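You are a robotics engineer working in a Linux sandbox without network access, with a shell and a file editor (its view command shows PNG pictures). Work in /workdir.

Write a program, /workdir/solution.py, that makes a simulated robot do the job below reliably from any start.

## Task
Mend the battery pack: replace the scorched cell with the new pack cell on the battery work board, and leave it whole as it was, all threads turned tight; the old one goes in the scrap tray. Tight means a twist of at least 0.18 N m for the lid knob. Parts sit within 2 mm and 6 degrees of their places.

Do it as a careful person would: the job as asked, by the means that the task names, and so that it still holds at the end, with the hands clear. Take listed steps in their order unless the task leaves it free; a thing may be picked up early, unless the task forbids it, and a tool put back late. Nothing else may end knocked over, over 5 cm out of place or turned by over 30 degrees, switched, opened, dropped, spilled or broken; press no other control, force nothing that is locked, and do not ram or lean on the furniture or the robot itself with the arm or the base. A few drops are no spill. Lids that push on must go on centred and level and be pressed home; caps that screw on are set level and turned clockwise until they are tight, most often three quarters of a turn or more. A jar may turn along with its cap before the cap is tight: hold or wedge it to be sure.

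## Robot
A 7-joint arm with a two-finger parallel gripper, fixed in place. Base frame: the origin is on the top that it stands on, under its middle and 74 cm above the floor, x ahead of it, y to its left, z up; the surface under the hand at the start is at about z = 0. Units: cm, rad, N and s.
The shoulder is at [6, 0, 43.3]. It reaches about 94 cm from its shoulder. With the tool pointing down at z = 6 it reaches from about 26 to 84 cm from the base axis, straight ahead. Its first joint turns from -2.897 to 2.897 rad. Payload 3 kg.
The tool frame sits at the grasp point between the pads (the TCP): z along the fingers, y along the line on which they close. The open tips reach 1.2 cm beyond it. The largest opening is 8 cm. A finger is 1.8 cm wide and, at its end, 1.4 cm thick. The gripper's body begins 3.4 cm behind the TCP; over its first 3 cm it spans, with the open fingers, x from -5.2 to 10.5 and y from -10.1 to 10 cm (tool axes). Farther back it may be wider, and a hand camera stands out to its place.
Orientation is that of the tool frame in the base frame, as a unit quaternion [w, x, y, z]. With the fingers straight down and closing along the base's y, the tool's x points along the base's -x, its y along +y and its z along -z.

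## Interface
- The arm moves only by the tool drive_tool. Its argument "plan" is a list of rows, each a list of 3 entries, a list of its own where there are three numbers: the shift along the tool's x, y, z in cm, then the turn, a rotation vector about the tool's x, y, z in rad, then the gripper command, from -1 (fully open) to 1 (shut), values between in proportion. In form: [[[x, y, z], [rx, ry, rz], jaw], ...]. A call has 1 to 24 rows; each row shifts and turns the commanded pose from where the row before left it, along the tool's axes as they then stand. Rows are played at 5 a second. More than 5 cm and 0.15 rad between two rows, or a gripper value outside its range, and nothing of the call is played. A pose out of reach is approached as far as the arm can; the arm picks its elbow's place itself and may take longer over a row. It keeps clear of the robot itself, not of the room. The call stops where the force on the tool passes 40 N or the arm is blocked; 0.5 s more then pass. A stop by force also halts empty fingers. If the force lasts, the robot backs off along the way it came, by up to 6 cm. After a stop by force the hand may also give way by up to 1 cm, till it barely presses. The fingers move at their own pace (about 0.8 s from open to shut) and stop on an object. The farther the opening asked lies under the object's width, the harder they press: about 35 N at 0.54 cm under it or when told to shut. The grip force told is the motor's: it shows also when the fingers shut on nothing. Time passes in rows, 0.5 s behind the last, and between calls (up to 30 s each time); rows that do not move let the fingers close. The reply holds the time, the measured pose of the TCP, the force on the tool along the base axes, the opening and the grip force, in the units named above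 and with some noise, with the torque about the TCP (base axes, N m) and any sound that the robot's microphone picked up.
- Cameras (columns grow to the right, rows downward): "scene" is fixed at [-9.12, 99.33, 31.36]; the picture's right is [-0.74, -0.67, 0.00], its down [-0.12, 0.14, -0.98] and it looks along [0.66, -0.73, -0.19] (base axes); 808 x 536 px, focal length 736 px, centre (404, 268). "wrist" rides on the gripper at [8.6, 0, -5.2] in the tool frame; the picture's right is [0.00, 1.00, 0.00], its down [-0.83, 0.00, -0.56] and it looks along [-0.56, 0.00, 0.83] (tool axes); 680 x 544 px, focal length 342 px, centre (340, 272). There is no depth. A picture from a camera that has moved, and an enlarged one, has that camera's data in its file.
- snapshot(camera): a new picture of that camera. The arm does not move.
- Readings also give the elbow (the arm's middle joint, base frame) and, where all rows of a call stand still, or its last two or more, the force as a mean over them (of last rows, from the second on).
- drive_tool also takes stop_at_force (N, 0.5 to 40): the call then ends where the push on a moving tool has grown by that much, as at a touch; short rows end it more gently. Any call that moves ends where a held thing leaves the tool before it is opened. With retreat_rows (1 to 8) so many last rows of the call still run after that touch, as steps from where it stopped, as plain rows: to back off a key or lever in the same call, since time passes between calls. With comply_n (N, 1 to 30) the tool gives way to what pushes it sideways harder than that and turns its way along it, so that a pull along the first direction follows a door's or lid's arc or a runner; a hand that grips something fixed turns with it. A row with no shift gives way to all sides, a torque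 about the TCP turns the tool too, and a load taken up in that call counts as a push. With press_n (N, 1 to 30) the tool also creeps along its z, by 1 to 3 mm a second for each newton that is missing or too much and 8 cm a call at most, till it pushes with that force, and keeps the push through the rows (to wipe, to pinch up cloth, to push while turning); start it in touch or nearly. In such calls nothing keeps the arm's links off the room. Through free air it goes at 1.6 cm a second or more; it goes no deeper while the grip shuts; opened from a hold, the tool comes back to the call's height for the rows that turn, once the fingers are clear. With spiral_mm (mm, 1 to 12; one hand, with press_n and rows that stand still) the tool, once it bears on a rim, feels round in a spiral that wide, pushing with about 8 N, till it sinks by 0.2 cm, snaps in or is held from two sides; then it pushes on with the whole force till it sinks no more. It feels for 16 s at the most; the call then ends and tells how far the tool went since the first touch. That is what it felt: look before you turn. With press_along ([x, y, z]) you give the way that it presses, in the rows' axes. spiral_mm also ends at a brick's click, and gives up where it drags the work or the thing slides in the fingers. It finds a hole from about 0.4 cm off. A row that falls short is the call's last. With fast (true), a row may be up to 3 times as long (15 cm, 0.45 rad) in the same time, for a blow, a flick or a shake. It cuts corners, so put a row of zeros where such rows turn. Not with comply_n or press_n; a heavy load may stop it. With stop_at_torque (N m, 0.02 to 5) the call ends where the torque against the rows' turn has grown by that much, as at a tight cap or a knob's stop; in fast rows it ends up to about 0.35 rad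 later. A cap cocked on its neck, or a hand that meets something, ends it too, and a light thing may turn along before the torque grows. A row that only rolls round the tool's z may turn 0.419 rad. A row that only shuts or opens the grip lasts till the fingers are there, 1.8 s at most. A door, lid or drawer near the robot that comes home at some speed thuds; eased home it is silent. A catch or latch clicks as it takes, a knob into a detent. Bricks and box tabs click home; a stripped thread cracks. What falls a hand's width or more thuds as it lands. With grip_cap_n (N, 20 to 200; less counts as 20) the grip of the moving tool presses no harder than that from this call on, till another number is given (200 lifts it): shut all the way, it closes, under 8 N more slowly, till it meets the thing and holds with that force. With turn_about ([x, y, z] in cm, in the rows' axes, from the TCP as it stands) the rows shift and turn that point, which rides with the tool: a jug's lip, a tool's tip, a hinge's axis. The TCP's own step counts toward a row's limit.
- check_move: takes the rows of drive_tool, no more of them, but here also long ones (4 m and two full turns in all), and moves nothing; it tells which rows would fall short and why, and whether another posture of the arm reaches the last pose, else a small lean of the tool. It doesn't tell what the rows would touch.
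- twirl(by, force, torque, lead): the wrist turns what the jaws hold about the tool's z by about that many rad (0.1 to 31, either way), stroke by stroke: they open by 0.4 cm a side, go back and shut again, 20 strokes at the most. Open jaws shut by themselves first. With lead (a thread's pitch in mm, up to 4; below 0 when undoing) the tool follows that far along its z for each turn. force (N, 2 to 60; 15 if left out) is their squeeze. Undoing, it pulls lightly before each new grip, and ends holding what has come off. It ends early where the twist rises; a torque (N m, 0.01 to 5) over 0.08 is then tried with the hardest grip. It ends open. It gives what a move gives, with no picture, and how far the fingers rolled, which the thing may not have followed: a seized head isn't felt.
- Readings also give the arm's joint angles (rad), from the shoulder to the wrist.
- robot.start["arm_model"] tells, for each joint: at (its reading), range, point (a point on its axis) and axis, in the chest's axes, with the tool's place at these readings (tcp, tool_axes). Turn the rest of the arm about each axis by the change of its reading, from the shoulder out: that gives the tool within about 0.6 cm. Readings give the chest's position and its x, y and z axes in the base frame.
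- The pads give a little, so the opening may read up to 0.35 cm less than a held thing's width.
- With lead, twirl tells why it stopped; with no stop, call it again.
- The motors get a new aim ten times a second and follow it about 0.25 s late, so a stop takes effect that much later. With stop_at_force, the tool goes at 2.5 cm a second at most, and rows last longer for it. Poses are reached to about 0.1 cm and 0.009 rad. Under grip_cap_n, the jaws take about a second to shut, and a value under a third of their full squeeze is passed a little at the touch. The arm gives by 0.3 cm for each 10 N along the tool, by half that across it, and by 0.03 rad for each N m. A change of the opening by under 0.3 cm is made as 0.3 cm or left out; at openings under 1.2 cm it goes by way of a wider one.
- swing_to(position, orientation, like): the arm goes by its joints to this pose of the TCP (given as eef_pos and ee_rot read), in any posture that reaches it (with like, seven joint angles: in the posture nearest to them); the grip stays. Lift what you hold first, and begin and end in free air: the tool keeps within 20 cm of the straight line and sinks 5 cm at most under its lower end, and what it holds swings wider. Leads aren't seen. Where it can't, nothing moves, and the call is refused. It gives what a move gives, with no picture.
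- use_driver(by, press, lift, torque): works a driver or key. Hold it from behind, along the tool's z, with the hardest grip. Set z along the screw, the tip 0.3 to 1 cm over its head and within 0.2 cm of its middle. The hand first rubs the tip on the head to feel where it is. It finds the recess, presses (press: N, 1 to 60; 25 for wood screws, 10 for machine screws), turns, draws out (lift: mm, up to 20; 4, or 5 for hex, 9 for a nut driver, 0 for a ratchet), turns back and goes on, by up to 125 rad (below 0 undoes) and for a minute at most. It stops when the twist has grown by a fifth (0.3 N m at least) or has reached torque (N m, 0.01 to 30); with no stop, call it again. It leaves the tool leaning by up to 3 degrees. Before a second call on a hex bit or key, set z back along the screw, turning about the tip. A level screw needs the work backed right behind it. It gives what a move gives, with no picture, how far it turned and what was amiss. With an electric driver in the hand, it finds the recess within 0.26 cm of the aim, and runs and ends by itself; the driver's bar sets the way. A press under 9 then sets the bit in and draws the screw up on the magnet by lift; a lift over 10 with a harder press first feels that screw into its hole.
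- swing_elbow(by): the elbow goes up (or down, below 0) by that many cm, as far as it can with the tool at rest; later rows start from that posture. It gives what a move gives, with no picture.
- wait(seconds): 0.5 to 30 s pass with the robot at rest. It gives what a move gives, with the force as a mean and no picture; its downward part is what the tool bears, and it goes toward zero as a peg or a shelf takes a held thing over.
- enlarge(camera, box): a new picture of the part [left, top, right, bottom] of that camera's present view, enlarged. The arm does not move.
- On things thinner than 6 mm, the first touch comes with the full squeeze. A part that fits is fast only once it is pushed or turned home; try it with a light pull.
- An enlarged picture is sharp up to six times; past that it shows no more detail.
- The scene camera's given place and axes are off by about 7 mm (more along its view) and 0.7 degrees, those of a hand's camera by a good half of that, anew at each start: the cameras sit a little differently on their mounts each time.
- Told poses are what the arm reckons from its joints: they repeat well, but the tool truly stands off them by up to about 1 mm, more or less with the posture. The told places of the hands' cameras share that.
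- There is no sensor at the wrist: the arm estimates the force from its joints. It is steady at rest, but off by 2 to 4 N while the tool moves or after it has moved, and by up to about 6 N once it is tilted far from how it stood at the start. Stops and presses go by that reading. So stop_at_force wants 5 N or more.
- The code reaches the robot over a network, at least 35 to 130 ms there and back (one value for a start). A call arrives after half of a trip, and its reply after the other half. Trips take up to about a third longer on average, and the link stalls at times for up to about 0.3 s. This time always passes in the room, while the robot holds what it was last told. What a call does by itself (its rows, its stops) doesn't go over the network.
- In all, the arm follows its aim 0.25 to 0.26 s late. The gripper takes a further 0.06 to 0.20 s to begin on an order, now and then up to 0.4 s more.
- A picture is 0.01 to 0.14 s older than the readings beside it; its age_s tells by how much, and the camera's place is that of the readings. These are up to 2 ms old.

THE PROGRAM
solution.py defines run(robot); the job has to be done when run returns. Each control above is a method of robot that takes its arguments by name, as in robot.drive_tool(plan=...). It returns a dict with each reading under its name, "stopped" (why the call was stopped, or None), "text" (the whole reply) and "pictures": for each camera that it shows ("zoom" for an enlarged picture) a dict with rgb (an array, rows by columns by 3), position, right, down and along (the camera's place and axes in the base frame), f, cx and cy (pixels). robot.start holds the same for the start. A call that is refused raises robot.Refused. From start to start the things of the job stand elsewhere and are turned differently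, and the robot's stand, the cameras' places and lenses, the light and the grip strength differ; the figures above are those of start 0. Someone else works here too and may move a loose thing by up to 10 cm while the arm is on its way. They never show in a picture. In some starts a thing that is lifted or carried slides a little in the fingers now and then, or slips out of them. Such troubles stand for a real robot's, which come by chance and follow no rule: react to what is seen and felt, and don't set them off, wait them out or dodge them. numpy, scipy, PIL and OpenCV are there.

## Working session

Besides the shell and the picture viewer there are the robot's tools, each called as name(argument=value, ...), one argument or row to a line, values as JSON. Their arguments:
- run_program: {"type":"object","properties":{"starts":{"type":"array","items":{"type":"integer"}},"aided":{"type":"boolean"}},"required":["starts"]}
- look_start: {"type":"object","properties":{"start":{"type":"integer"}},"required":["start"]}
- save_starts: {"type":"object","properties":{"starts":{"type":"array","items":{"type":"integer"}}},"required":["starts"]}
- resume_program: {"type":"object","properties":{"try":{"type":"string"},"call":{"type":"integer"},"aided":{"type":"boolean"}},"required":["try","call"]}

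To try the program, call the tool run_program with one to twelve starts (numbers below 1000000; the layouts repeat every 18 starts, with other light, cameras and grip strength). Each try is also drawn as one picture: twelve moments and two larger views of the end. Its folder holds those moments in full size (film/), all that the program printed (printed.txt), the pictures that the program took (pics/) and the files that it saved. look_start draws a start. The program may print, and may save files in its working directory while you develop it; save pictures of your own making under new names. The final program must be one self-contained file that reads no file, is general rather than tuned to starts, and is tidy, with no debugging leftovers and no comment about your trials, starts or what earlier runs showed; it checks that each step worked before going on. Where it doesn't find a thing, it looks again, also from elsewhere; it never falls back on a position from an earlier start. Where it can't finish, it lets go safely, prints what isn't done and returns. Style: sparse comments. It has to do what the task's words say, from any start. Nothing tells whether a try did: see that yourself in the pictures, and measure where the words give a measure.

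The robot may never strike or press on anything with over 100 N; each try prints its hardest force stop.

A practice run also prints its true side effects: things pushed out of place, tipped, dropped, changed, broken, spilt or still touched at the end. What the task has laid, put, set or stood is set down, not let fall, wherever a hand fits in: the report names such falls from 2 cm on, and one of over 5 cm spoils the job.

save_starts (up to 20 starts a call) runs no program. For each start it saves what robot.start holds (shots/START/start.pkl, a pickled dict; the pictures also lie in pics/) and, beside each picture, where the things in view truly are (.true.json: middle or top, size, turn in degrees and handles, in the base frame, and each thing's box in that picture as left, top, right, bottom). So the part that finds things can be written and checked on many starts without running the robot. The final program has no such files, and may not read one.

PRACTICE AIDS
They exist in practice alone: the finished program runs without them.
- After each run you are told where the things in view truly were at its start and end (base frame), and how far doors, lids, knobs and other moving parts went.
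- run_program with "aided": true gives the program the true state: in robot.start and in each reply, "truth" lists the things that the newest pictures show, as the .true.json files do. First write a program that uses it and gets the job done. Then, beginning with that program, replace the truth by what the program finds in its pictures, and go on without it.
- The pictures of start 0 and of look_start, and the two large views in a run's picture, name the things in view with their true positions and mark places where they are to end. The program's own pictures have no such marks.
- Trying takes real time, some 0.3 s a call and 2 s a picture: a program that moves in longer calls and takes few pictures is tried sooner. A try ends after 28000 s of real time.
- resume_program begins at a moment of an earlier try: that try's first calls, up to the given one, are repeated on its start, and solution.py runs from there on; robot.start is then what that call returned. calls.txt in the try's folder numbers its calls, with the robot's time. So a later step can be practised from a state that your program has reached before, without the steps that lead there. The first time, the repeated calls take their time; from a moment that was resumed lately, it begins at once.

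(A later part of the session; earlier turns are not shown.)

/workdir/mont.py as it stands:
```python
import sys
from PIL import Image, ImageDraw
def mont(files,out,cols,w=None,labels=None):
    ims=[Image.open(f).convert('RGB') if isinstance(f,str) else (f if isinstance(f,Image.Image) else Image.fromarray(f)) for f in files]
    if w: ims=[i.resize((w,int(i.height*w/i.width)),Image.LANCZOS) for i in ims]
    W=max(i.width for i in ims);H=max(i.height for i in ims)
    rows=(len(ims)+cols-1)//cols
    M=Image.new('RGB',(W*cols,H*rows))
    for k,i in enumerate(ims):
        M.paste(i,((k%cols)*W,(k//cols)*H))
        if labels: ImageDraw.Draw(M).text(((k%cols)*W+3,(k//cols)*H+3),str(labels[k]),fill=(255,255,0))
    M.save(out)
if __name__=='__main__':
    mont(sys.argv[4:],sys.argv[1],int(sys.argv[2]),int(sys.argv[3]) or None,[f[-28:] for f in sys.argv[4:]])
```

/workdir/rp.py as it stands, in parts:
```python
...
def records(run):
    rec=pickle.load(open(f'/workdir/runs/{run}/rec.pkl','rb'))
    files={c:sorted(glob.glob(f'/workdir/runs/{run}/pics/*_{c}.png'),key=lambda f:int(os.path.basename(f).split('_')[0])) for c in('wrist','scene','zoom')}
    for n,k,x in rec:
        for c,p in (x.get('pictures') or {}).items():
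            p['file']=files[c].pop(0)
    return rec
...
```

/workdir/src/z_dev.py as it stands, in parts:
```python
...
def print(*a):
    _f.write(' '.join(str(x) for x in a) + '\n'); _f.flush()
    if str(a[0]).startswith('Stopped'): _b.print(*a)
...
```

run_program(
  starts=[33,34,19,21,26,35],
  aided=true,
)

```text
start 33: the program ran to its end; ended at 168 s after 92 calls; force stops 0; side effects: none; picture: runs/013_start33/film.png
truly, at the start (base frame, cm): pack cell middle [37.7, -33.8, 5.4], turned 0.0 degrees; pack cell middle [39.8, -33.8, 5.4], turned 0.0 degrees; pack cell middle [42.0, -33.8, 5.4], turned 0.0 degrees; pack cell middle [17.5, -42.5, 0.9], turned 3.0 degrees; pack cell middle [46.3, -33.8, 5.4], turned 0.0 degrees; pack lid middle [42.0, -33.8, 9.6], turned 0.0 degrees; lid knob middle [35.2, -33.8, 11.4], turned 0.0 degrees; lid knob middle [48.8, -33.8, 11.4], turned 0.0 degrees; scorched cell middle [44.1, -33.8, 5.4], turned 0.0 degrees; scrap top [58.4, -32.4, 1.8], turned 100.0 degrees; battery pack leaflet middle [42.0, -8.0, 13.3], turned 0.0 degrees; scrap tray middle [58.4, -32.4, 2.5], turned 100.0 degrees; cell case middle [42.0, -33.8, 6.4], turned 0.0 degrees; battery work board middle [42.0, -28.8, 1.6], turned 0.0 degrees
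truly, at the end (base frame, cm): pack cell middle [37.7, -33.8, 5.4], turned 0.0 degrees; pack cell middle [39.8, -33.8, 5.4], turned 0.0 degrees; pack cell middle [42.0, -33.8, 5.4], turned 0.0 degrees; pack cell middle [16.0, -34.2, 2.3], turned -6.0 degrees; pack cell middle [46.3, -33.8, 5.4], turned 0.0 degrees; pack lid middle [42.0, -33.8, 9.6], turned 0.0 degrees; lid knob middle [35.2, -33.8, 11.4], turned 0.0 degrees; lid knob middle [48.8, -33.8, 11.4], turned 0.0 degrees; scorched cell middle [44.1, -33.8, 5.4], turned 0.0 degrees; scrap top [58.4, -32.4, 1.8], turned 100.0 degrees; cell case middle [42.0, -33.8, 6.4], turned 0.0 degrees; battery work board middle [42.0, -28.8, 1.6], turned 0.0 degrees; battery pack leaflet middle [41.8, -7.8, 13.3], turned 0.0 degrees
Stopped: the arm did not get through. Not done: f

start 34: the program ran to its end; ended at 220 s after 137 calls; force stops 0; side effects: none; picture: runs/013_start34/film.png
truly, at the start (base frame, cm): pack cell middle [57.6, 2.8, 5.4], turned 45.0 degrees; pack cell middle [59.1, 4.3, 5.4], turned 45.0 degrees; pack cell middle [50.9, -15.8, 0.9], turned -117.0 degrees; pack lid middle [60.7, 5.8, 9.6], turned 45.0 degrees; lid knob middle [55.9, 1.0, 11.4], turned 45.0 degrees; lid knob middle [65.5, 10.6, 11.4], turned 45.0 degrees; scrap top [74.6, 20.9, 1.8], turned 45.0 degrees; cell case middle [60.7, 5.8, 6.4], turned 45.0 degrees; battery pack leaflet middle [39.6, 24.5, 13.3], turned 51.0 degrees; battery work board middle [57.1, 9.4, 1.6], turned 45.0 degrees
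truly, at the end (base frame, cm): pack cell middle [57.6, 2.8, 5.4], turned 45.0 degrees; pack cell middle [59.1, 4.3, 5.4], turned 45.0 degrees; pack cell middle [42.6, -9.6, 4.7], turned -180.0 degrees; pack lid middle [60.7, 5.8, 9.6], turned 45.0 degrees; lid knob middle [55.9, 1.0, 11.4], turned 45.0 degrees; lid knob middle [65.5, 10.6, 11.4], turned 45.0 degrees; scrap top [74.6, 20.9, 1.8], turned 45.0 degrees; cell case middle [60.7, 5.8, 6.4], turned 45.0 degrees; battery work board middle [57.1, 9.4, 1.6], turned 45.0 degrees; battery pack leaflet middle [39.6, 24.5, 13.3], turned 51.0 degrees

start 19: the program ran to its end; ended at 197 s after 129 calls; force stops 0; side effects: none; picture: runs/013_start19/film.png
truly, at the start (base frame, cm): pack cell middle [61.2, 6.3, 5.4], turned 45.0 degrees; pack cell middle [62.7, 7.8, 5.4], turned 45.0 degrees; pack cell middle [64.2, 9.4, 5.4], turned 45.0 degrees; pack cell middle [48.7, -5.8, 4.7], turned 165.0 degrees; pack cell middle [67.2, 12.4, 5.4], turned 45.0 degrees; pack lid middle [64.2, 9.4, 9.6], turned 45.0 degrees; lid knob middle [59.4, 4.5, 11.4], turned 45.0 degrees; lid knob middle [69.0, 14.2, 11.4], turned 45.0 degrees; scorched cell middle [65.7, 10.9, 5.4], turned 45.0 degrees; scrap top [78.1, 24.4, 1.8], turned 45.0 degrees; grey work t-shirt middle [20.9, -39.6, 4.4], its own corners (two of the hem, then the upper outer ends) [[28.1, -45.7, 0.3], [18.9, -40.2, 0.2], [35.7, -36.2, 1.2], [21.6, -48.7, 0.1]], the middle of its top edge [15.4, -29.6, 0.5], 12% lying open
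truly, at the end (base frame, cm): pack cell middle [61.2, 6.3, 5.4], turned 45.0 degrees; pack cell middle [62.7, 7.8, 5.4], turned 45.0 degrees; pack cell middle [64.2, 9.4, 5.4], turned 45.0 degrees; pack cell middle [53.6, -16.8, 3.3], turned 0.0 degrees; pack cell middle [67.2, 12.4, 5.4], turned 45.0 degrees; pack lid middle [64.2, 9.4, 9.6], turned 45.0 degrees; lid knob middle [59.4, 4.5, 11.4], turned 45.0 degrees; lid knob middle [69.0, 14.2, 11.4], turned 45.0 degrees; scorched cell middle [65.7, 10.9, 5.4], turned 45.0 degrees; scrap top [78.1, 24.4, 1.8], turned 45.0 degrees; cell case middle [64.2, 9.4, 6.4], turned 45.0 degrees; battery work board middle [60.7, 12.9, 1.6], turned 45.0 degrees

start 21: the program ran to its end; ended at 315 s after 186 calls; force stops 0; side effects: none; picture: runs/013_start21/film.png
truly, at the start (base frame, cm): pack cell middle [57.7, -23.8, 5.4], turned 0.0 degrees; pack cell middle [59.8, -23.8, 5.4], turned 0.0 degrees; pack cell middle [62.0, -23.8, 5.4], turned 0.0 degrees; pack cell middle [73.9, -24.7, 4.7], turned 129.0 degrees; pack cell middle [66.3, -23.8, 5.4], turned 0.0 degrees; pack lid middle [62.0, -23.8, 9.6], turned 0.0 degrees; lid knob middle [55.2, -23.8, 11.4], turned 0.0 degrees; lid knob middle [68.8, -23.8, 11.4], turned 0.0 degrees; scorched cell middle [64.1, -23.8, 5.4], turned 0.0 degrees; scrap top [82.5, -23.0, 1.8], turned 0.0 degrees; cell case middle [62.0, -23.8, 6.4], turned 0.0 degrees
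truly, at the end (base frame, cm): pack cell middle [57.7, -23.8, 5.4], turned 0.0 degrees; pack cell middle [59.8, -23.8, 5.4], turned 0.0 degrees; pack cell middle [62.0, -23.8, 5.4], turned 0.0 degrees; pack cell middle [53.1, -33.8, 3.3], turned 57.0 degrees; pack cell middle [66.3, -23.8, 5.4], turned 0.0 degrees; pack lid middle [62.0, -23.8, 9.6], turned 0.0 degrees; lid knob middle [55.2, -23.8, 11.4], turned 0.0 degrees; lid knob middle [68.8, -23.8, 11.4], turned 0.0 degrees; scorched cell middle [64.1, -23.8, 5.4], turned 0.0 degrees; scrap top [82.5, -23.0, 1.8], turned 0.0 degrees; cell case middle [62.0, -23.8, 6.4], turned 0.0 degrees; battery work board middle [62.0, -18.8, 1.6], turned 0.0 degrees; scrap tray middle [82.5, -23.0, 2.5], turned 0.0 degrees; battery pack leaflet middle [61.8, 3.1, 13.3], turned 1.0 degrees

start 26: the program ran to its end; ended at 254 s after 149 calls; force stops 0; side effects: none; picture: runs/013_start26/film.png
truly, at the start (base frame, cm): pack cell middle [62.6, 5.3, 4.7], turned -130.0 degrees; pack lid middle [71.3, 16.4, 9.6], turned 45.0 degrees; lid knob middle [66.5, 11.6, 11.4], turned 45.0 degrees; lid knob middle [76.1, 21.2, 11.4], turned 45.0 degrees; scrap top [85.2, 31.5, 1.8], turned 45.0 degrees; battery pack leaflet middle [51.0, 36.7, 13.3], turned 50.0 degrees
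truly, at the end (base frame, cm): pack cell middle [53.8, 0.9, 2.3], turned 180.0 degrees; pack lid middle [71.3, 16.4, 9.6], turned 45.0 degrees; lid knob middle [66.5, 11.6, 11.4], turned 45.0 degrees; lid knob middle [76.1, 21.2, 11.4], turned 45.0 degrees; scrap top [85.2, 31.5, 1.8], turned 45.0 degrees; cell case middle [71.3, 16.4, 6.4], turned 45.0 degrees; battery work board middle [67.7, 20.0, 1.6], turned 45.0 degrees; battery pack leaflet middle [51.0, 36.7, 13.3], turned 50.0 degrees; scrap tray middle [85.2, 31.5, 2.5], turned 45.0 degrees; grey work t-shirt middle [28.0, -32.6, 4.4], its own corners (two of the hem, then the upper outer ends) [[35.2, -38.6, 0.3], [25.9, -33.2, 0.2], [42.8, -29.1, 1.2], [28.6, -41.6, 0.1]], the middle of its top edge [22.5, -22.5, 0.5], 12% lying open
Stopped: the arm did not get through. Not done: f

start 35: the program ran to its end; ended at 398 s after 246 calls; force stops 0; side effects: none; picture: runs/013_start35/film.png
truly, at the start (base frame, cm): pack cell middle [61.2, 6.3, 5.4], turned 45.0 degrees; pack cell middle [62.7, 7.8, 5.4], turned 45.0 degrees; pack cell middle [64.2, 9.4, 5.4], turned 45.0 degrees; pack cell middle [53.4, -4.9, 4.7], turned 30.0 degrees; pack cell middle [67.2, 12.4, 5.4], turned 45.0 degrees; pack lid middle [64.2, 9.4, 9.6], turned 45.0 degrees; lid knob middle [59.4, 4.5, 11.4], turned 45.0 degrees; lid knob middle [69.0, 14.2, 11.4], turned 45.0 degrees; scorched cell middle [65.7, 10.9, 5.4], turned 45.0 degrees; scrap top [78.1, 24.4, 1.8], turned 45.0 degrees; battery pack leaflet middle [43.9, 28.2, 13.3], turned 50.0 degrees
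truly, at the end (base frame, cm): pack cell middle [61.2, 6.3, 5.4], turned 45.0 degrees; pack cell middle [62.7, 7.8, 5.4], turned 45.0 degrees; pack cell middle [64.2, 9.4, 5.4], turned 45.0 degrees; pack cell middle [44.9, -8.2, 4.7], turned -30.0 degrees; pack cell middle [67.2, 12.4, 5.4], turned 45.0 degrees; pack lid middle [64.2, 9.4, 9.6], turned 45.0 degrees; lid knob middle [59.4, 4.5, 11.4], turned 45.0 degrees; lid knob middle [69.0, 14.2, 11.4], turned 45.0 degrees; scorched cell middle [65.7, 10.9, 5.4], turned 45.0 degrees; scrap top [78.1, 24.4, 1.8], turned 45.0 degrees; cell case middle [64.2, 9.4, 6.4], turned 45.0 degrees; battery work board middle [60.7, 12.9, 1.6], turned 45.0 degrees; battery pack leaflet middle [43.9, 28.2, 13.3], turned 50.0 degrees
```

```bash
cd /workdir && for r in runs/013_*; do echo $r; grep "outline\|BELIEF\|<< rearr\|<< search new\|Stopped\|Error\|short" $r/log.txt | sed 's/\[\[.*//; s/  */ /g; s/<< rearrange new cell/R/; s/cpu.*//; s/outline/o/; s/would fall short/S/' | cut -c1-70 | tr '\n' '|' | cut -c1-1300; echo; done
```

```text
runs/013_start19
 o 0.008 | o 0.042 |<< search new cell [-25.33 4.57 2.31 130.38 90. ] | o 0.308 |<< search new cell [-21.69 0.33 1.4 29.76 0. ] |R True [-21.69 0.33 1.4 29.76 0. ] | o 0.308 |BELIEF 0.0 seen 0.0 flipped False [0, 0, 0, 0, 0]|R True [-22.17 6.01 2.31 179.74 90. ] | o 0.013 | o 0.131 |BELIEF 1.57 seen 1.57 flipped True [0, 0, 0, 90, 0]|R True [-28.36 -8.75 0.91 135.14 90. ] | o 0.017 | o 0.163 |BELIEF 1.57 seen 1.57 flipped True [0, 0, 0, 90, 0]|R True [-25.97 -11.06 0. 119.94 0. ] | o 0.005 |BELIEF 0.0 seen 3.14 flipped True [0, 0, 0, 180, 0]|

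runs/013_start21
 o 0.099 |<< search new cell [11.87 -0.88 1.4 0.05 0. ] |#23 check_move S: row 11, 12, 13 (row 11: the arm is stretched; short |R True [ -8.88 -8.88 6.5 -28.04 180. ] | o 0.173 |BELIEF 3.14 seen 0.0 flipped True [0, 0, 0, 0, 0]| o 0.074 |<< search new cell [-5.57 -8.23 0.91 46.35 90. ] |R True [-5.57 -8.23 0.91 46.35 90. ] | o 0.062 |BELIEF 1.57 seen 1.57 flipped True [0, 0, 0, 90, 0]|R True [ -9.01 -10.97 0. -59.41 0. ] | o 0.253 |BELIEF 0.0 seen 0.0 flipped False [0, 0, 0, 0, 0]| o 0.076 | o 0.011 |<< search new cell [-6.64 -8.06 0.91 45.59 90. ] |R True [-6.64 -8.06 0.91 45.59 90. ] | o 0.076 | o 0.012 |BELIEF 1.57 seen 1.57 flipped False [0, 0, 0, 90, 0]|R True [ -9.04 -10. 0. -26.13 0. ] | o 0.266 |BELIEF 0.0 seen 0.0 flipped False [0, 0, 0, 0, 0]|

runs/013_start26
 o 0.098 |<< search new cell [-14.02 -1.7 1.4 114.8 0. ] |R True [-22.41 -3.3 2.31 -89.79 90. ] | o 0.017 | o 0.115 |BELIEF 1.57 seen 1.57 flipped True [0, 90]| o 0.126 | o 0.02 |<< search new cell [-22.24 3.19 2.31 88.96 90. ] |R True [-22.24 3.19 2.31 88.96 90. ] | o 0.129 | o 0.018 |BELIEF 1.57 seen 1.57 flipped False [0, 0, 90]|R True [-23.01 -0.15 1.4 -56.63 0. ] | o 0.272 |BELIEF 0.0 seen 0.0 flipped False [0, 0]|R True [ -25.65 -0.86 2.31 -134.83 90. ] | o 0.014 | o 0.165 |BELIEF 1.57 seen 1.57 flipped True [90]|#148 252.4 drive 5 [-22.15 2.68 9.29] w-2.40 e [-0.08 -0.98 -0.01] [ 4|Stopped: the arm did not get through. Not done: f|#149 253.6 drive 11 [-22.26 2.73 11.07] w-2.40 e [ -0.11 -0.04 -14.93]|

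runs/013_start33
 o 0.155 |<< search new cell [-24.7 -5.38 0.91 93.7 90. ] |R True [-21. -9.01 0. 119.72 0. ] | o 0.37 |BELIEF 0.0 seen 0.0 flipped False [0, 0, 0, 0, 0]|R True [-24.82 -3.14 2.31 -91. 90. ] | o 0.235 |BELIEF 1.57 seen 1.57 flipped True [0, 0, 0, 90, 0]|Stopped: the arm did not get through. Not done: f|

runs/013_start34
 o 0.112 |<< search new cell [-23.13 -5.18 0.91 106.9 90. ] |R True [-19.02 -8.15 0. 51.51 0. ] | o 0.205 |BELIEF 0.0 seen 0.0 flipped False [0, 0, 0, 0]|R True [-23.83 -3.33 2.31 -88.67 90. ] | o 0.02 | o 0.158 |BELIEF 1.57 seen 1.57 flipped True [0, 0, 90]|R True [-21.68 4.09 2.31 45.29 90. ] | o 0.014 | o 0.242 |BELIEF 1.57 seen 1.57 flipped True [0, 0, 90]|R True [-23.73 1.77 1.4 -67.17 0. ] | o 0.018 |BELIEF 0.0 seen 3.14 flipped True [0, 0, 180]|

runs/013_start35
 o 0.129 |<< search new cell [ -17.68 -2.36 1.4 -134.9 0. ] |R True [-25.03 -2.14 2.31 -90.1 90. ] | o 0.04 | o 0.067 |BELIEF 1.57 seen 1.57 flipped True [0, 0, 0, 90, 0]|R True [-25.03 4.26 2.31 90.07 90. ] | o 0.034 | o 0.235 |BELIEF 1.57 seen 1.57 flipped True [0, 0, 0, 90, 0]| o 0.03 | o 0.207 |<< search new cell [-25.13 -3.56 2.31 -89.7 90. ] |R True [-24.91 3.32 2.31 89.44 90. ] | o 0.069 | o 0.035 |BELIEF 1.57 seen 1.57 flipped False [0, 0, 0, 90, 0]|R True [-24.96 0.09 1.4 -51.51 0. ] | o 0.164 |BELIEF 0.0 seen 0.0 flipped False [0, 0, 0, 0, 0]|R True [ -26.09 1.81 2.31 -135.31 90. ] | o 0.034 | o 0.118 |BELIEF 1.57 seen 1.57 flipped True [0, 0, 0, 90, 0]|R True [-24.96 5.33 2.31 89.73 90. ] | o 0.032 | o 0.4 |BELIEF 1.57 seen 1.57 flipped True [0, 0, 0, 90, 0]|R True [-25.96 0.99 1.4 142.32 0. ] | o 0.019 |BELIEF 0.0 seen 3.14 flipped True [0, 0, 0, 180, 0]|
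```

```bash
cd /workdir && for s in 33 26; do grep "^#" runs/013_start$s/log.txt | tail -7 | cut -c1-330; done; python3 - <<'E'
from rp import *
for s in (33,26):
    rec=records(f'013_start{s}')
    for n,k,x in rec[-7:]:
        if 'joint angles' in x: print(x['joint angles'],x.get('elbow'),x['eef_pos'])
    print()
E
```

```text
#86 150.5 drive 4  [-24.67   0.11   3.97] w-1.12 e [ 0.02  0.03 -0.04] [-3. -3.  1.] F [-0.6, -0.4, -0.3] -0.1 g 1.68 39.6 q7 -0.89 
#87 156.2 drive 24  [-24.96  -0.01   5.25] w1.91 e [ 0.01 -0.01 -0.03] [ 0. -2. -4.] F [-1.2, 0.3, -0.2] -0.03 g 1.68 39.9 q7 -3.637 
#88 158.0 drive 2  [-24.84  -0.3    6.56] w1.94 e [ 0.14 -0.29  1.28] [  -0.   -7. -114.] F [-1.4, 0.1, -1.2] 0.04 g 1.68 39.5 q7 -3.643 the forearm leant on something, up to 31 N | stopped in row 2: the arm was blocked (forearm on something outside); the commanded pose is now the measured one
#89 162.6 drive 16 {'stop_at_force': 8} [-24.51  -0.6    5.36] w1.94 e [ 0.33 -0.3   5.36] [ -1. -11.  -0.] F [-0.5, -0.4, -1.4] 0.01 g 1.68 39.9 q7 -3.646 the forearm leant on something, up to 45 N | hardest press of base, trunk or arm so far: 45 N | stopped in row 8: the arm was blocked (forearm on something outs
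#90 163.6 drive 1  [-24.51  -0.6    5.35] w1.94 e [ 0.    0.   -0.01] [-0.  0.  0.] F [-0.5, -0.1, -0.9] 0.0 g 3.08 0.1 q7 -3.646 hardest press of base, trunk or arm so far: 45 N
#91 165.4 drive 6  [-24.56  -0.6    9.87] w1.94 e [0.02 0.   0.01] [-0.  0.  0.] F [-0.6, -0.9, -0.4] -0.02 g 3.08 0.1 q7 -3.646 hardest press of base, trunk or arm so far: 45 N
#92 168.3 drive 11  [-24.57  -0.6   26.02] w1.94 e [ 0.01 -0.    0.02] [-0.  0.  0.] F [-1.0, -0.1, -1.2] 0.08 g 3.08 0.0 q7 -3.627 hardest press of base, trunk or arm so far: 45 N
#143 enlarge 4.53 times; it has an f, cx and cy of its own
#144 check_move every row is in reach
#145 check_move every row is in reach
#146 245.8 drive 1  [-29.35  -4.5    9.33] w0.93 e [-0.   -0.09  0.02] [ 1. -1. -4.] F [-0.5, 0.3, -0.2] 0.01 g 3.1 0.0 q7 -2.346 
#147 251.2 drive 24  [-22.64   2.11   9.29] w-2.13 e [-0.   -0.08 -0.02] [-2. -3. -4.] F [0.7, 1.3, -0.1] -0.15 g 3.1 0.1 q7 -0.873 
#148 252.4 drive 5  [-22.15   2.68   9.29] w-2.40 e [-0.08 -0.98 -0.01] [ 40.  -4. 228.] F [-0.1, 0.9, 0.1] -0.17 g 3.1 0.0 q7 -1.152 out of reach, approached as far as the arm can: row 3 (row 3: joint 5, 6 at its end (1 is at the shoulder); short by 0.5 cm and 0.122 rad)
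#149 253.6 drive 11  [-22.26   2.73  11.07] w-2.40 e [ -0.11  -0.04 -14.93] [  1. -11.   3.] F [0.4, 0.9, -0.4] -0.06 g 3.1 0.0 q7 -1.145 out of reach, approached as far as the arm can: row 3 (row 3: joint 5, 6 at its end (1 is at the shoulder); short by 1.9 cm and 0.017 rad)
[-0.227, 0.852, -0.665, 2.499, 1.749, 0.494, -0.89] [32.18, -11.29, 59.2] [17.31, -33.66, 3.97]
[0.445, 1.587, -1.063, 2.585, 2.019, 1.326, -3.637] [37.6, 7.1, 38.81] [17.02, -33.78, 5.25]
[0.478, 1.632, -1.101, 2.602, 2.014, 1.393, -3.643] [37.2, 7.9, 37.7] [17.14, -34.07, 6.56]
[0.456, 1.63, -1.077, 2.574, 2.039, 1.375, -3.646] [37.3, 7.3, 37.49] [17.47, -34.37, 5.36]
[0.456, 1.63, -1.077, 2.574, 2.039, 1.375, -3.646] [37.3, 7.3, 37.49] [17.47, -34.37, 5.35]
[0.49, 1.609, -1.192, 2.639, 1.936, 1.435, -3.646] [37.39, 8.01, 39.11] [17.42, -34.37, 9.87]
[0.552, 1.395, -1.684, 2.714, 1.408, 1.466, -3.627] [36.69, 9.19, 49.8] [17.41, -34.37, 26.02]

[0.433, 0.641, -0.457, 2.318, 0.874, 0.354, -2.346] [30.11, 7.1, 64.21] [53.75, -7.48, 9.33]
[0.468, 0.846, -0.126, 1.923, 2.313, -0.487, -0.873] [32.4, 12.2, 58.1] [53.83, 1.94, 9.29]
[0.653, 0.97, -0.405, 1.738, 2.878, -0.572, -1.152] [32.13, 15.89, 54.89] [53.77, 2.69, 9.29]
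[0.663, 0.92, -0.412, 1.778, 2.857, -0.576, -1.145] [31.51, 15.71, 56.39] [53.66, 2.65, 11.07]
```

```bash
cd /workdir && ls && cat build.sh && wc -l src/*.py && cat ed.py lg.sh
```

```text
__pycache__
build.sh
cams.pkl
dv.py
ed.py
lg.sh
mont.py
old
pics
pr.py
rp.py
runs
shots
solution.py
src
start0
t1.py
t10.py
t11.py
t12.py
t13.py
t14.py
t15.py
t16.py
t17.py
t18.py
t2.py
t3.py
t4.py
t5.py
t6.py
t7.py
t8.py
t9.py
tr.py
v
x1.py
x2.py
x3.py
xlib.py
#!/bin/bash
cd /workdir; cat src/a_geom.py src/b_see.py src/c_arm.py src/d_world.py src/e_hand.py src/f_job.py > solution.py
[ "$1" = final ] || cat src/z_dev.py $1 >> solution.py
python3 -m pyflakes solution.py 2>/dev/null; python3 -m py_compile solution.py; wc -l solution.py
  261 src/a_geom.py
  316 src/b_see.py
  227 src/c_arm.py
  292 src/d_world.py
  236 src/e_hand.py
  290 src/f_job.py
   70 src/z_dev.py
 1692 total
def sub(f,a,b,n=1):
    f='/workdir/src/'+f; s=open(f).read(); assert s.count(a)>=1,(f,a); open(f,'w').write(s.replace(a,b,n))
def between(f,a,b,new):
    f='/workdir/src/'+f; s=open(f).read(); i=s.index(a); j=s.index(b,i) if b else len(s); open(f,'w').write(s[:i]+new+s[j:])
A,B,C,W,H,J,Z='a_geom.py b_see.py c_arm.py d_world.py e_hand.py f_job.py z_dev.py'.split()
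#!/bin/bash
# lg.sh run from-pattern n : high-level log
grep -v "^#\|^>>" runs/$1/log.txt | sed 's/np.float64//g; s/array//g; s/  */ /g' | grep -A$3 -m1 -- "$2" | cut -c1-${4:-170}
```

```bash
cd /workdir && cat src/a_geom.py src/c_arm.py
```

```text
"""Mends the battery pack: opens it, swaps the scorched cell for the new one and closes it tight."""
from contextlib import suppress
from itertools import product
from operator import itemgetter

import cv2
import numpy as np
from scipy import ndimage
from scipy.spatial.transform import Rotation

TURN = 2 * np.pi
inv = np.linalg.inv
norm = np.linalg.norm
first = itemgetter(0)


# Geometry: poses are 4 x 4 matrices, lengths are in cm.

def frame(p=(0, 0, 0), R=np.eye(3)):
    T = np.eye(4)
    T[:3, :3], T[:3, 3] = R, p
    return T


def twist(v):
    return frame(v[:3], cv2.Rodrigues(np.array(v[3:], float))[0])


def untwist(T):
    return np.r_[T[:3, 3], Rotation.from_matrix(T[:3, :3]).as_rotvec()]


def flat(x=0., y=0., z=0., yaw=0.):
    return twist([x, y, z, 0, 0, yaw])


def pitch(angle):
    return twist([0, 0, 0, 0, angle, 0])


def apply(T, P):
    return np.asarray(P, float) @ T[:3, :3].T + T[:3, 3]


def wrap(angle, period=TURN):
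    return (angle + period / 2) % period - period / 2


def heading(T):
    return np.arctan2(-T[0, 1], T[1, 1])


def tilt(T):
    return np.arccos(np.clip(T[2, 2], -1, 1))


def unit(v):
    return v / np.maximum(norm(v, axis=-1, keepdims=True), 1e-9)


def ramp(x, low, high):
    return np.clip((x - low) / (high - low), 0, 1)


def lift(xy, z):
    return np.c_[xy, np.broadcast_to(z, len(xy))]


def circle(radius, count=24, centre=(0, 0)):
    a = np.arange(count) * TURN / count
    return np.c_[radius * np.cos(a), radius * np.sin(a)] + centre


def rectangle(length, width, centre=(0, 0)):
    return np.array([[-1, -1], [1, -1], [1, 1], [-1, 1]]) * [length / 2, width / 2] + centre


# Colours, with the white balance set so that the lid is neutral.

def chroma(rgb):
    log = np.log(np.maximum(rgb, 0) + 6)
    return log[..., 0] - log[..., 1], log[..., 2] - log[..., 1]


def near(u, v, centre, radius):
    return ramp(np.hypot(u - centre[0], v - centre[1]), 1.25 * radius, .75 * radius)


BOARD_RGB = np.array([117., 131., 120.])
COLOURS = {
    'red': lambda u, v: ramp(u, .42, .7) * ramp(v, -.5, -.3) * ramp(v, .45, .3),
    'orange': lambda u, v: ramp(u, .5, .65) * ramp(v, -.5, -.75),
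    'yellow': lambda u, v: ramp(u, .6, .5) * ramp(u, -.2, 0) * ramp(v, -.7, -1.),
    'purple': lambda u, v: ramp(u, .1, .3) * ramp(v, .25, .5),
    'green': lambda u, v: ramp(u, -.3, -.6) * ramp(v, .1, -.1),
    'brown': lambda u, v: ramp(u, .28, .4) * ramp(u, .85, .7) * ramp(v, -.05, -.15) * ramp(v, -.75, -.6),
    'grey': lambda u, v: near(u, v, (.02, 0), .085),
    'board': lambda u, v: near(u, v, (-.11, -.085), .075),
    'wood': lambda u, v: near(u, v, (.21, -.33), .16),
    'cool': lambda u, v: ramp(u - v, .33, .2) * near(u, v, (-.1, -.1), .3),
}


def share(rgb, colour):
    return COLOURS[colour](*chroma(rgb))


# Shapes

class Prism:
    """A counter-clockwise outline drawn out from z0 to z1."""

    def __init__(self, outline, z0, z1, colour=None, hollow=False, step=.3):
        self.outline, self.z0, self.z1, self.colour, self.hollow = outline, z0, z1, colour, hollow
        self.low, self.high = np.r_[outline.min(0), z0], np.r_[outline.max(0), z1]
        run = np.roll(outline, -1, 0) - outline
        self.along = unit(run)
        self.out = self.along[:, ::-1] * [1, -1]
        counts = np.ceil(norm(run, axis=1) / step).astype(int)
        self.side = np.repeat(np.arange(len(run)), counts)
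        part = np.concatenate([(np.arange(n) + .5) / n for n in counts])
        self.rim = outline[self.side] + part[:, None] * run[self.side]
        count = int(np.ceil((z1 - z0) / step))
        self.levels = z0 + (np.arange(count) + .5) / count * (z1 - z0)

    def contour(self, eye):
        """Rows of point, tangent and outward direction along the silhouette."""
        facing = ((eye[:2] - self.outline) * self.out).sum(1) > 0
        rows = []
        for z, up in ((self.z1, 1), (self.z0, -1)):
            on = facing[self.side] != (up * (eye[2] - z) > 0)
            side = self.side[on]
            rows.append(np.c_[lift(self.rim[on], z), lift(self.along[side], 0), lift(self.out[side], up)])
        for i in np.flatnonzero(facing != np.roll(facing, 1)):
            out = self.out[i] + self.out[i - 1]
            rows.append([[*self.outline[i], z, 0, 0, 1, *out, 0] for z in self.levels])
        return np.vstack(rows)

    def skin(self):
        step = .4 if max(self.high - self.low) < 20 else 1.
        x, y = np.meshgrid(*(np.arange(a + step / 2, b, step) for a, b in zip(self.low[:2], self.high[:2])))
        face = np.c_[x.ravel(), y.ravel()]
        face = face[(((face[:, None] - self.outline) * self.out).sum(2) < 0).all(1) & (not self.hollow)]
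        rim = self.rim[::1 + len(self.outline) // 16]
        return np.vstack([lift(np.vstack([face, rim]), z) for z in (self.z0, self.z1)]
                         + [lift(rim[::2], z) for z in self.levels[1::2]])

    def hides(self, eye, P, margin=.12):
        ray = P - eye
        ray = ray - .3 * unit(ray) + 1e-9
        grow = np.array([margin, margin, 0])
        a, b = (self.low - grow - eye) / ray, (self.high + grow - eye) / ray
        enter, leave = np.minimum(a, b).max(1), np.maximum(a, b).min(1)
        return (enter < leave) & (enter < 1) & (leave > 0) & (not self.hollow)


class Mark:
    """The edge of a patch or hole in a face that looks up (1) or down (-1), darker or lighter than what is round it."""

    def __init__(self, outline, z, colour, facing=1):
        edge = Prism(outline, z, z + .1)
        self.z, self.colour, self.facing = z, colour, facing
        self.rows = np.c_[lift(edge.rim, z), lift(edge.along[edge.side], 0), lift(edge.out[edge.side], 0)]

    def contour(self, eye):
        return self.rows[self.facing * (eye[2] - self.z) > .2 * norm(eye - self.rows[:, :3], axis=1)]


class Shape:
    """Prisms with their marks. A turn about z by 1 / order of the circle leaves the thing as it was.

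    holds: heights of the TCP for the usual grasp, from above and across width.
    pinches: further places to grip, as a frame whose y is the closing line, with the width there.
    turns: quarter turns from upright when x, y, z or -z points up; None where it cannot rest so.
    """

    def __init__(self, prisms, marks=(), screws=(), order=1, width=0., holds=(), pinches=(), turns=(1, 1, 0, 2)):
        self.prisms, self.marks, self.screws = prisms, marks, np.reshape(screws, (-1, 3))
        self.order, self.width, self.holds, self.pinches, self.turns = order, width, holds, pinches, turns
        self.colours = {p.colour for p in prisms} - {None}
        self.corners = np.vstack([lift(p.outline, z) for p in prisms for z in (p.z0, p.z1)])
        self.middle = (self.corners.min(0) + self.corners.max(0)) / 2
        self.radius = norm(self.corners - self.middle, axis=1).max()
        self.boxes = np.array([[p.low, p.high] for p in prisms])
        self.skin = np.vstack([p.skin() for p in prisms])

    def variants(self, T, most=8):
        count = min(self.order, most)
        return [T @ flat(yaw=TURN * i / count) for i in range(count)]

    def posed(self, p, attitude):
        """The pose that has the middle at p."""
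        return flat(*p) @ frame(R=attitude[:3, :3]) @ flat(*-self.middle)

    def standing(self, T, z):
        """T raised or lowered to rest on the level z."""
        return flat(z=z - apply(T, self.corners)[:, 2].min()) @ T

    def turns_from_upright(self, T):
        axis = np.abs(T[2, :3]).argmax()
        return self.turns[axis + (axis == 2 and T[2, 2] < 0)]


def star(tip, valley, lobes=8, count=32):
    a = np.arange(count) * TURN / count
    return circle(1., count) * (tip - (tip - valley) * np.abs(np.sin(a * lobes / 2)))[:, None]


# Each shape has its origin under its middle. The case's is on the table, with x towards the tray's end.
BOARD_TOP, TRAY_FLOOR, STUD_TOP, SLOT_RIM, THREAD = 1.4, .4, 11.3, 6.1, .1
STUDS, SLOTS = (-6.8, 6.8), 2.15 * np.arange(-2, 3)
CELL_SEAT, CONTACT_SEAT, LID_SEAT, KNOB_SEAT = 2.2, 8.7, 8.5, 10.7
CELL_LENGTH, CELL_RADIUS, KNOB_HEIGHT, LID_HEIGHT = 6.5, .9, 1.5, 2.2

ON_SIDE = twist([0, 0, 0, np.pi / 2, 0, 0])

KNOB = Shape([Prism(star(1.39, 1.19), .565, 1.47, 'red'), Prism(circle(.7, 16), 0, .565, 'red')],
             [Mark(circle(.31), KNOB_HEIGHT, 'dark'), Mark(circle(.34), 0, 'dark', -1)],
             order=8, width=2.65, holds=[1.6],
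             pinches=[(flat(z=.85, yaw=np.pi / 8), 2.65), (flat(z=.75) @ ON_SIDE, 1.5)])
LID = Shape([Prism(rectangle(16.16, 3.59), 0, 2.17, 'grey')],
            [*(Mark(circle(.355, 24, (x, 0)), LID_HEIGHT, 'any') for x in STUDS),
             Mark(rectangle(15.6, 3), 0, 'dark', -1)],
            width=3.6, holds=[1.6], turns=(1, 2, 0, 2),
            pinches=[(flat(x, 0, 1.1) @ roll, width) for x in (0, -3.5, 3.5, -7, 7)
                     for roll, width in ((np.eye(4), 3.6), (ON_SIDE, 2.2))])
CONTACT = Shape([Prism(rectangle(15.14, 2.57), .2, .41, 'green'), Prism(rectangle(3.42, 1.56), .45, 1.44, 'yellow'),
                 Prism(rectangle(9.5, .9), 0, .2)],
                [*(Mark(circle(.37, 24, (x, 0)), .41, 'any') for x in STUDS),
                 *(Mark(circle(.45, 24, (x, 0)), 0, 'any', -1) for x in SLOTS)],
                width=1.52, holds=[1.9], turns=(None, None, 0, 2),
                pinches=[(flat(z=1), 1.52), (flat(z=1, yaw=np.pi / 2), 3.4),
                         *((flat(x, 0, .45), 2.55) for x in (0, -3.5, 3.5, -6.5, 6.5))])
CELL, OLD_CELL = (
    Shape([Prism(circle(.91, 32), .1, 6.38, colour), Prism(circle(.7, 8), 0, CELL_LENGTH)], [mark],
          order=24, width=1.76, holds=[6.05, 6.7], turns=turns,
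          pinches=[*((flat(z=z), 1.76) for z in (3.25, 4.8, 5.8, 1.7, .7)), (flat(z=3.25) @ ON_SIDE, 6.5)])
    for colour, mark, turns in (('purple', Mark(circle(.68), 6.45, 'light'), (1, 1, 0, 2)),
                                ('brown', Mark(circle(.36), CELL_LENGTH, 'light'), (0, 0, 0, 0))))
CASE = Shape([Prism(rectangle(17.92, 6.3), 1.73, 1.88, 'grey'), Prism(rectangle(11.54, 2.98), 1.93, 6.02, 'dark'),
              *(Prism(circle(.3, 8, (x, 0)), 1.9, STUD_TOP) for x in STUDS)],
             screws=[[x, y, 2.01] for x in (-8.2, 8.2) for y in (-2.4, 2.4)])
TRAY = Shape([Prism(rectangle(12, 9), 0, 2.2, 'red', hollow=True), Prism(rectangle(11.4, 8.4), 0, 2.2, hollow=True),
              Prism(rectangle(11.4, 8.4), 0, TRAY_FLOOR)])
BENCH = Shape([Prism(rectangle(58, 20, (0, 5)), 0, BOARD_TOP), Prism(circle(1.7, 12, (-17, 0)), BOARD_TOP, 3.2),
               *(Prism(rectangle(10, .6, (0, y)), BOARD_TOP, 2.2) for y in (-3.7, 3.7)),
               *(Prism(rectangle(.6, 5, (x, 0)), BOARD_TOP, 2.2) for x in (-9.5, 9.5))])
LEAFLET = np.array([[x, min(15.3 + .3 * rise, 24) + 2 * max(rise - 28, 0), min(rise, 28)]
                    for x in np.arange(-32, 32.1, 2) for rise in np.arange(0, 38, 1.5)])


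class Body:
    def __init__(self, shape, T=None, name=''):
        self.shape, self.T, self.name = shape, T, name

    @property
    def middle(self):
        return apply(self.T, self.shape.middle)

    def turned_over(self):
        return self.shape.posed(self.middle, self.T @ ON_SIDE @ ON_SIDE)


# Moving

DOWN = pitch(np.pi)
SHOULDER = np.array([6, 0, 43.3])


class Trouble(Exception):
    """The job cannot go on."""


class Lost(Exception):
    """The held part has left the fingers."""


def upright(p, yaw):
    return flat(*p, yaw) @ DOWN


def mid_heading(p):
    """The tool's heading at p with the last joint in the middle of its range."""
    return np.arctan2(p[1], p[0] - SHOULDER[0]) + .785


def wrist_turn(tool):
    return wrap(heading(tool) - mid_heading(apply(tool, [0, 0, -21])))


def stretch(tool):
    """How far the arm has to reach from its shoulder to its wrist."""
    to_wrist = apply(tool, [0, 0, -21]) - SHOULDER
    along = to_wrist @ tool[:3, 2]
    return np.hypot(along, np.sqrt(max(to_wrist @ to_wrist - along ** 2, 0)) - 8.8)


def reachable(tool):
    to_wrist = (apply(tool, [0, 0, -21]) - SHOULDER)[:2]
    can_bend = unit(to_wrist) @ tool[:2, 2] < (norm(to_wrist) - 18) / 45
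    return can_bend and 24 < stretch(tool) < 70 and abs(wrist_turn(tool)) < 2.72


def glide(start, goal, step):
    """Poses from start to goal, eased at both ends, the way round that the wrist can turn."""
    yaws = heading(start), heading(goal)
    turn = wrap(yaws[1] - yaws[0])
    turn += TURN * np.round((wrist_turn(goal) - wrist_turn(start) - turn) / TURN)
    lean = flat(yaw=-yaws[0]) @ frame(R=start[:3, :3])
    bend = untwist(flat(yaw=-yaws[1]) @ frame(R=goal[:3, :3]) @ inv(lean))
    shift = goal[:3, 3] - start[:3, 3]
    rows = max(norm(shift) / step, (abs(turn) + norm(bend)) / .14)
    count = int(np.ceil(rows)) + (2 if rows > 1.5 else 0)
    pace = np.ones(max(count, 1))
    if count > 3:
        pace[[1, -2]], pace[[0, -1]] = .7, .3
    return [flat(*start[:3, 3] + s * shift, yaws[0] + s * turn) @ twist(s * bend) @ lean
            for s in np.cumsum(pace) / pace.sum()]


class Arm:
    def __init__(self, robot):
        self.robot, self.camera, self.holding = robot, Camera(), None
        self.offset, self.jaw, self.reply = np.zeros(6), -1., robot.start
        self.aim = self.reading

    @property
    def reading(self):
        w, x, y, z = self.reply['ee_rot']
        return frame(self.reply['eef_pos'], Rotation.from_quat([x, y, z, w]).as_matrix())

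    @property
    def pose(self):
        """The tool's pose, made to agree with the told poses of its camera."""
        T = self.reading
        return frame(T[:3, 3] + self.offset[:3], (twist(self.offset) @ T)[:3, :3])

    @property
    def opening(self):
        return self.reply['grip_width']

    def look(self):
        view = View(self.robot.snapshot(camera='wrist')['pictures']['wrist'], self.camera, self.opening)
        offset = untwist(view.tool @ inv(self.reading))
        offset[:3] = view.tool[:3, 3] - self.reading[:3, 3]
        self.offset += (offset - self.offset) * (.4 if self.offset.any() else 1)
        return view

    def zoom(self, view, p):
        """An enlarged picture round the point p of the present view."""
        corner = np.clip(view.project(p) - [75, 60], 0, np.array(view.raw.shape[1::-1]) - [150, 120]).astype(int)
        reply = self.robot.enlarge(camera='wrist', box=[*corner.tolist(), *(corner + [150, 120]).tolist()])
        return View(reply['pictures']['zoom'], self.camera)

    def play(self, rows, **options):
        """Plays rows of shift and turn; False where the arm stopped short."""
        for offset in range(0, len(rows), 24):
            start, plan = self.aim, []
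            for row in rows[offset:offset + 24]:
                plan.append([list(map(float, row[:3])), list(map(float, row[3:])), self.jaw])
                self.aim = self.aim @ twist(row)
            self.reply = self.robot.drive_tool(plan=plan, **options)
            stopped, here = self.reply['stopped'], self.reading
            lag = untwist(inv(self.aim) @ here)
            astray = norm(lag[:3]) > 1.2 or norm(lag[3:]) > .1
            if stopped and 'on the row' in self.reply['text'] and 'stop_at_torque' not in options:
                way = unit(self.aim[:3, 3] - start[:3, 3])
                self.aim = frame(start[:3, 3] + way * (way @ (here - start)[:3, 3]), self.aim[:3, :3])
            elif 'press_n' in options:
                self.aim = frame(here[:3, 3], self.aim[:3, :3])
            elif stopped or astray:
                self.aim = here
            if self.holding and (self.opening < self.holding - .5 or 'left the tool' in self.reply['text']):
                self.holding = None
                raise Lost
            if stopped or astray:
                return False
        return True

    def follow(self, poses, **options):
        rows, aim = [], self.aim
        for pose in poses:
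            step = untwist(inv(aim) @ pose)
            rows.append(np.r_[step[:3].round(2), step[3:].round(3)])
            aim = aim @ twist(rows[-1])
        return self.play(rows, **options)

    def can_reach(self, *goals):
        """Whether the joints allow the way down to each of the goals in turn."""
        poses = [self.aim]
        for goal in goals:
            over = flat(z=6) @ goal
            poses += [*glide(poses[-1], over, 4)[:-1:8], over, goal]
        steps = [untwist(inv(a) @ b) for a, b in zip(poses, poses[1:])]
        try:
            reply = self.robot.check_move(plan=[[step[:3].tolist(), step[3:].tolist(), self.jaw] for step in steps])
        except self.robot.Refused:
            return False
        return 'fall short' not in reply['text']

    def resync(self):
        lag = untwist(inv(self.aim) @ self.reading)
        if norm(lag[:3]) > .3 or norm(lag[3:]) > .025:
            self.aim = self.reading

    def go(self, *goals, step=4., **options):
        poses = [self.aim]
        for goal in goals:
            if not np.allclose(goal, poses[-1], atol=2e-3):
                poses += glide(poses[-1], goal, step)
        return self.follow(poses[1:], **options)

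    def rise(self, height, step=1., **options):
        return self.go(flat(z=height) @ self.aim, step=step, **options)

    def settle(self, goal, point=(0, 0, 0), turn=False, within=.03):
        """Corrects the aim till a point of the tool, and if asked its heading, are where they are at goal."""
        for _ in range(7):
            here = apply(self.pose, point)
            miss, yaw = apply(goal, point) - here, turn * wrap(heading(goal) - heading(self.pose))
            if norm(miss[:2]) < within and abs(miss[2]) < .08 and abs(yaw) < within / 10:
                return
            miss = .75 * miss * min(1, .5 / norm(miss))
            self.follow([flat(*here + miss, .75 * yaw) @ flat(*-here) @ self.aim])

    def roll(self, angle, rise=0., rate=.41, **options):
        """Rolls the tool counter-clockwise as seen from above."""
        count = int(np.ceil(abs(angle) / rate))
        marks = np.linspace(0, 1, count + 1)[:, None] * [0, 0, -rise, 0, 0, -angle]
        return self.play(np.diff(np.c_[marks[:, :3].round(2), marks[:, 3:].round(3)], axis=0), **options)

    def stay(self, rows=1, **options):
        return self.play(np.zeros((rows, 6)), **options)

    def open(self, width):
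        self.holding, jaw = None, float(np.clip(1 - width / 4, -1, 1))
        if jaw != self.jaw:
            self.jaw = jaw
            self.stay()

    def close(self, **options):
        self.jaw = 1.
        self.stay(2, **options)
        return self.opening


def hand_boxes(opening):
    """The hand as boxes in the tool frame."""
    half = opening / 2
    boxes = [[[-2.5, -10.1, -5], [2.5, 10.1, -3.4]], [[-3.2, -10.4, -11], [3.2, 10.4, -5]],
             [[-5.2, -1.7, -11], [0, 1.7, -4.6]], [[7.4, -1.6, -9], [10.5, 1.6, -4.6]],
             [[0, -1.6, -11], [11.8, 1.6, -6.2]], [[-8, -8, -32], [8, 8, -11]]]
    for inner, outer, x, back, tip in ((0, 1.45, .92, -1, 1.2), (.3, 2.8, 1.1, -3.4, -1)):
        boxes += [[[-x, half + inner, back], [x, half + outer, tip]], [[-x, -half - outer, back], [x, -half - inner, tip]]]
    return np.array(boxes)


def lowest(T, boxes):
    """The height of each box, given in the frame T, above the table."""
    return apply(T, boxes.mean(1))[:, 2] - (boxes[:, 1] - boxes[:, 0]) @ np.abs(T[2, :3]) / 2


class Space:
    """The table and what stands on it."""

    def __init__(self, points):
        self.points = points.astype(np.float32)

    def gaps(self, T, boxes):
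        """How far each box, given in the frame T, is from the nearest thing."""
        centres, halves = boxes.mean(1), (boxes[:, 1] - boxes[:, 0]) / 2
        world, extents = apply(T, centres), halves @ np.abs(T[:3, :3]).T
        gaps = lowest(T, boxes)
        around = ((self.points > (world - extents).min(0) - 3) & (self.points < (world + extents).max(0) + 3)).all(1)
        if around.any():
            local = apply(inv(T), self.points[around])
            outside = np.maximum(np.abs(local - centres[:, None]) - halves[:, None], 0)
            gaps = np.minimum(gaps, np.sqrt((outside ** 2).sum(2).min(1)))
        return np.minimum(gaps, 3)

    def cost(self, tool, opening):
        """How cramped and awkward a pose of the hand is; infinite where it does not fit."""
        if not reachable(tool):
            return np.inf
        gaps = self.gaps(tool, hand_boxes(opening))
        if gaps.min() < .17:
            return np.inf
        return np.exp(-gaps / .6).sum() + .03 * wrist_turn(tool) ** 2 + .1 * max(stretch(tool) - 66, 0)
```

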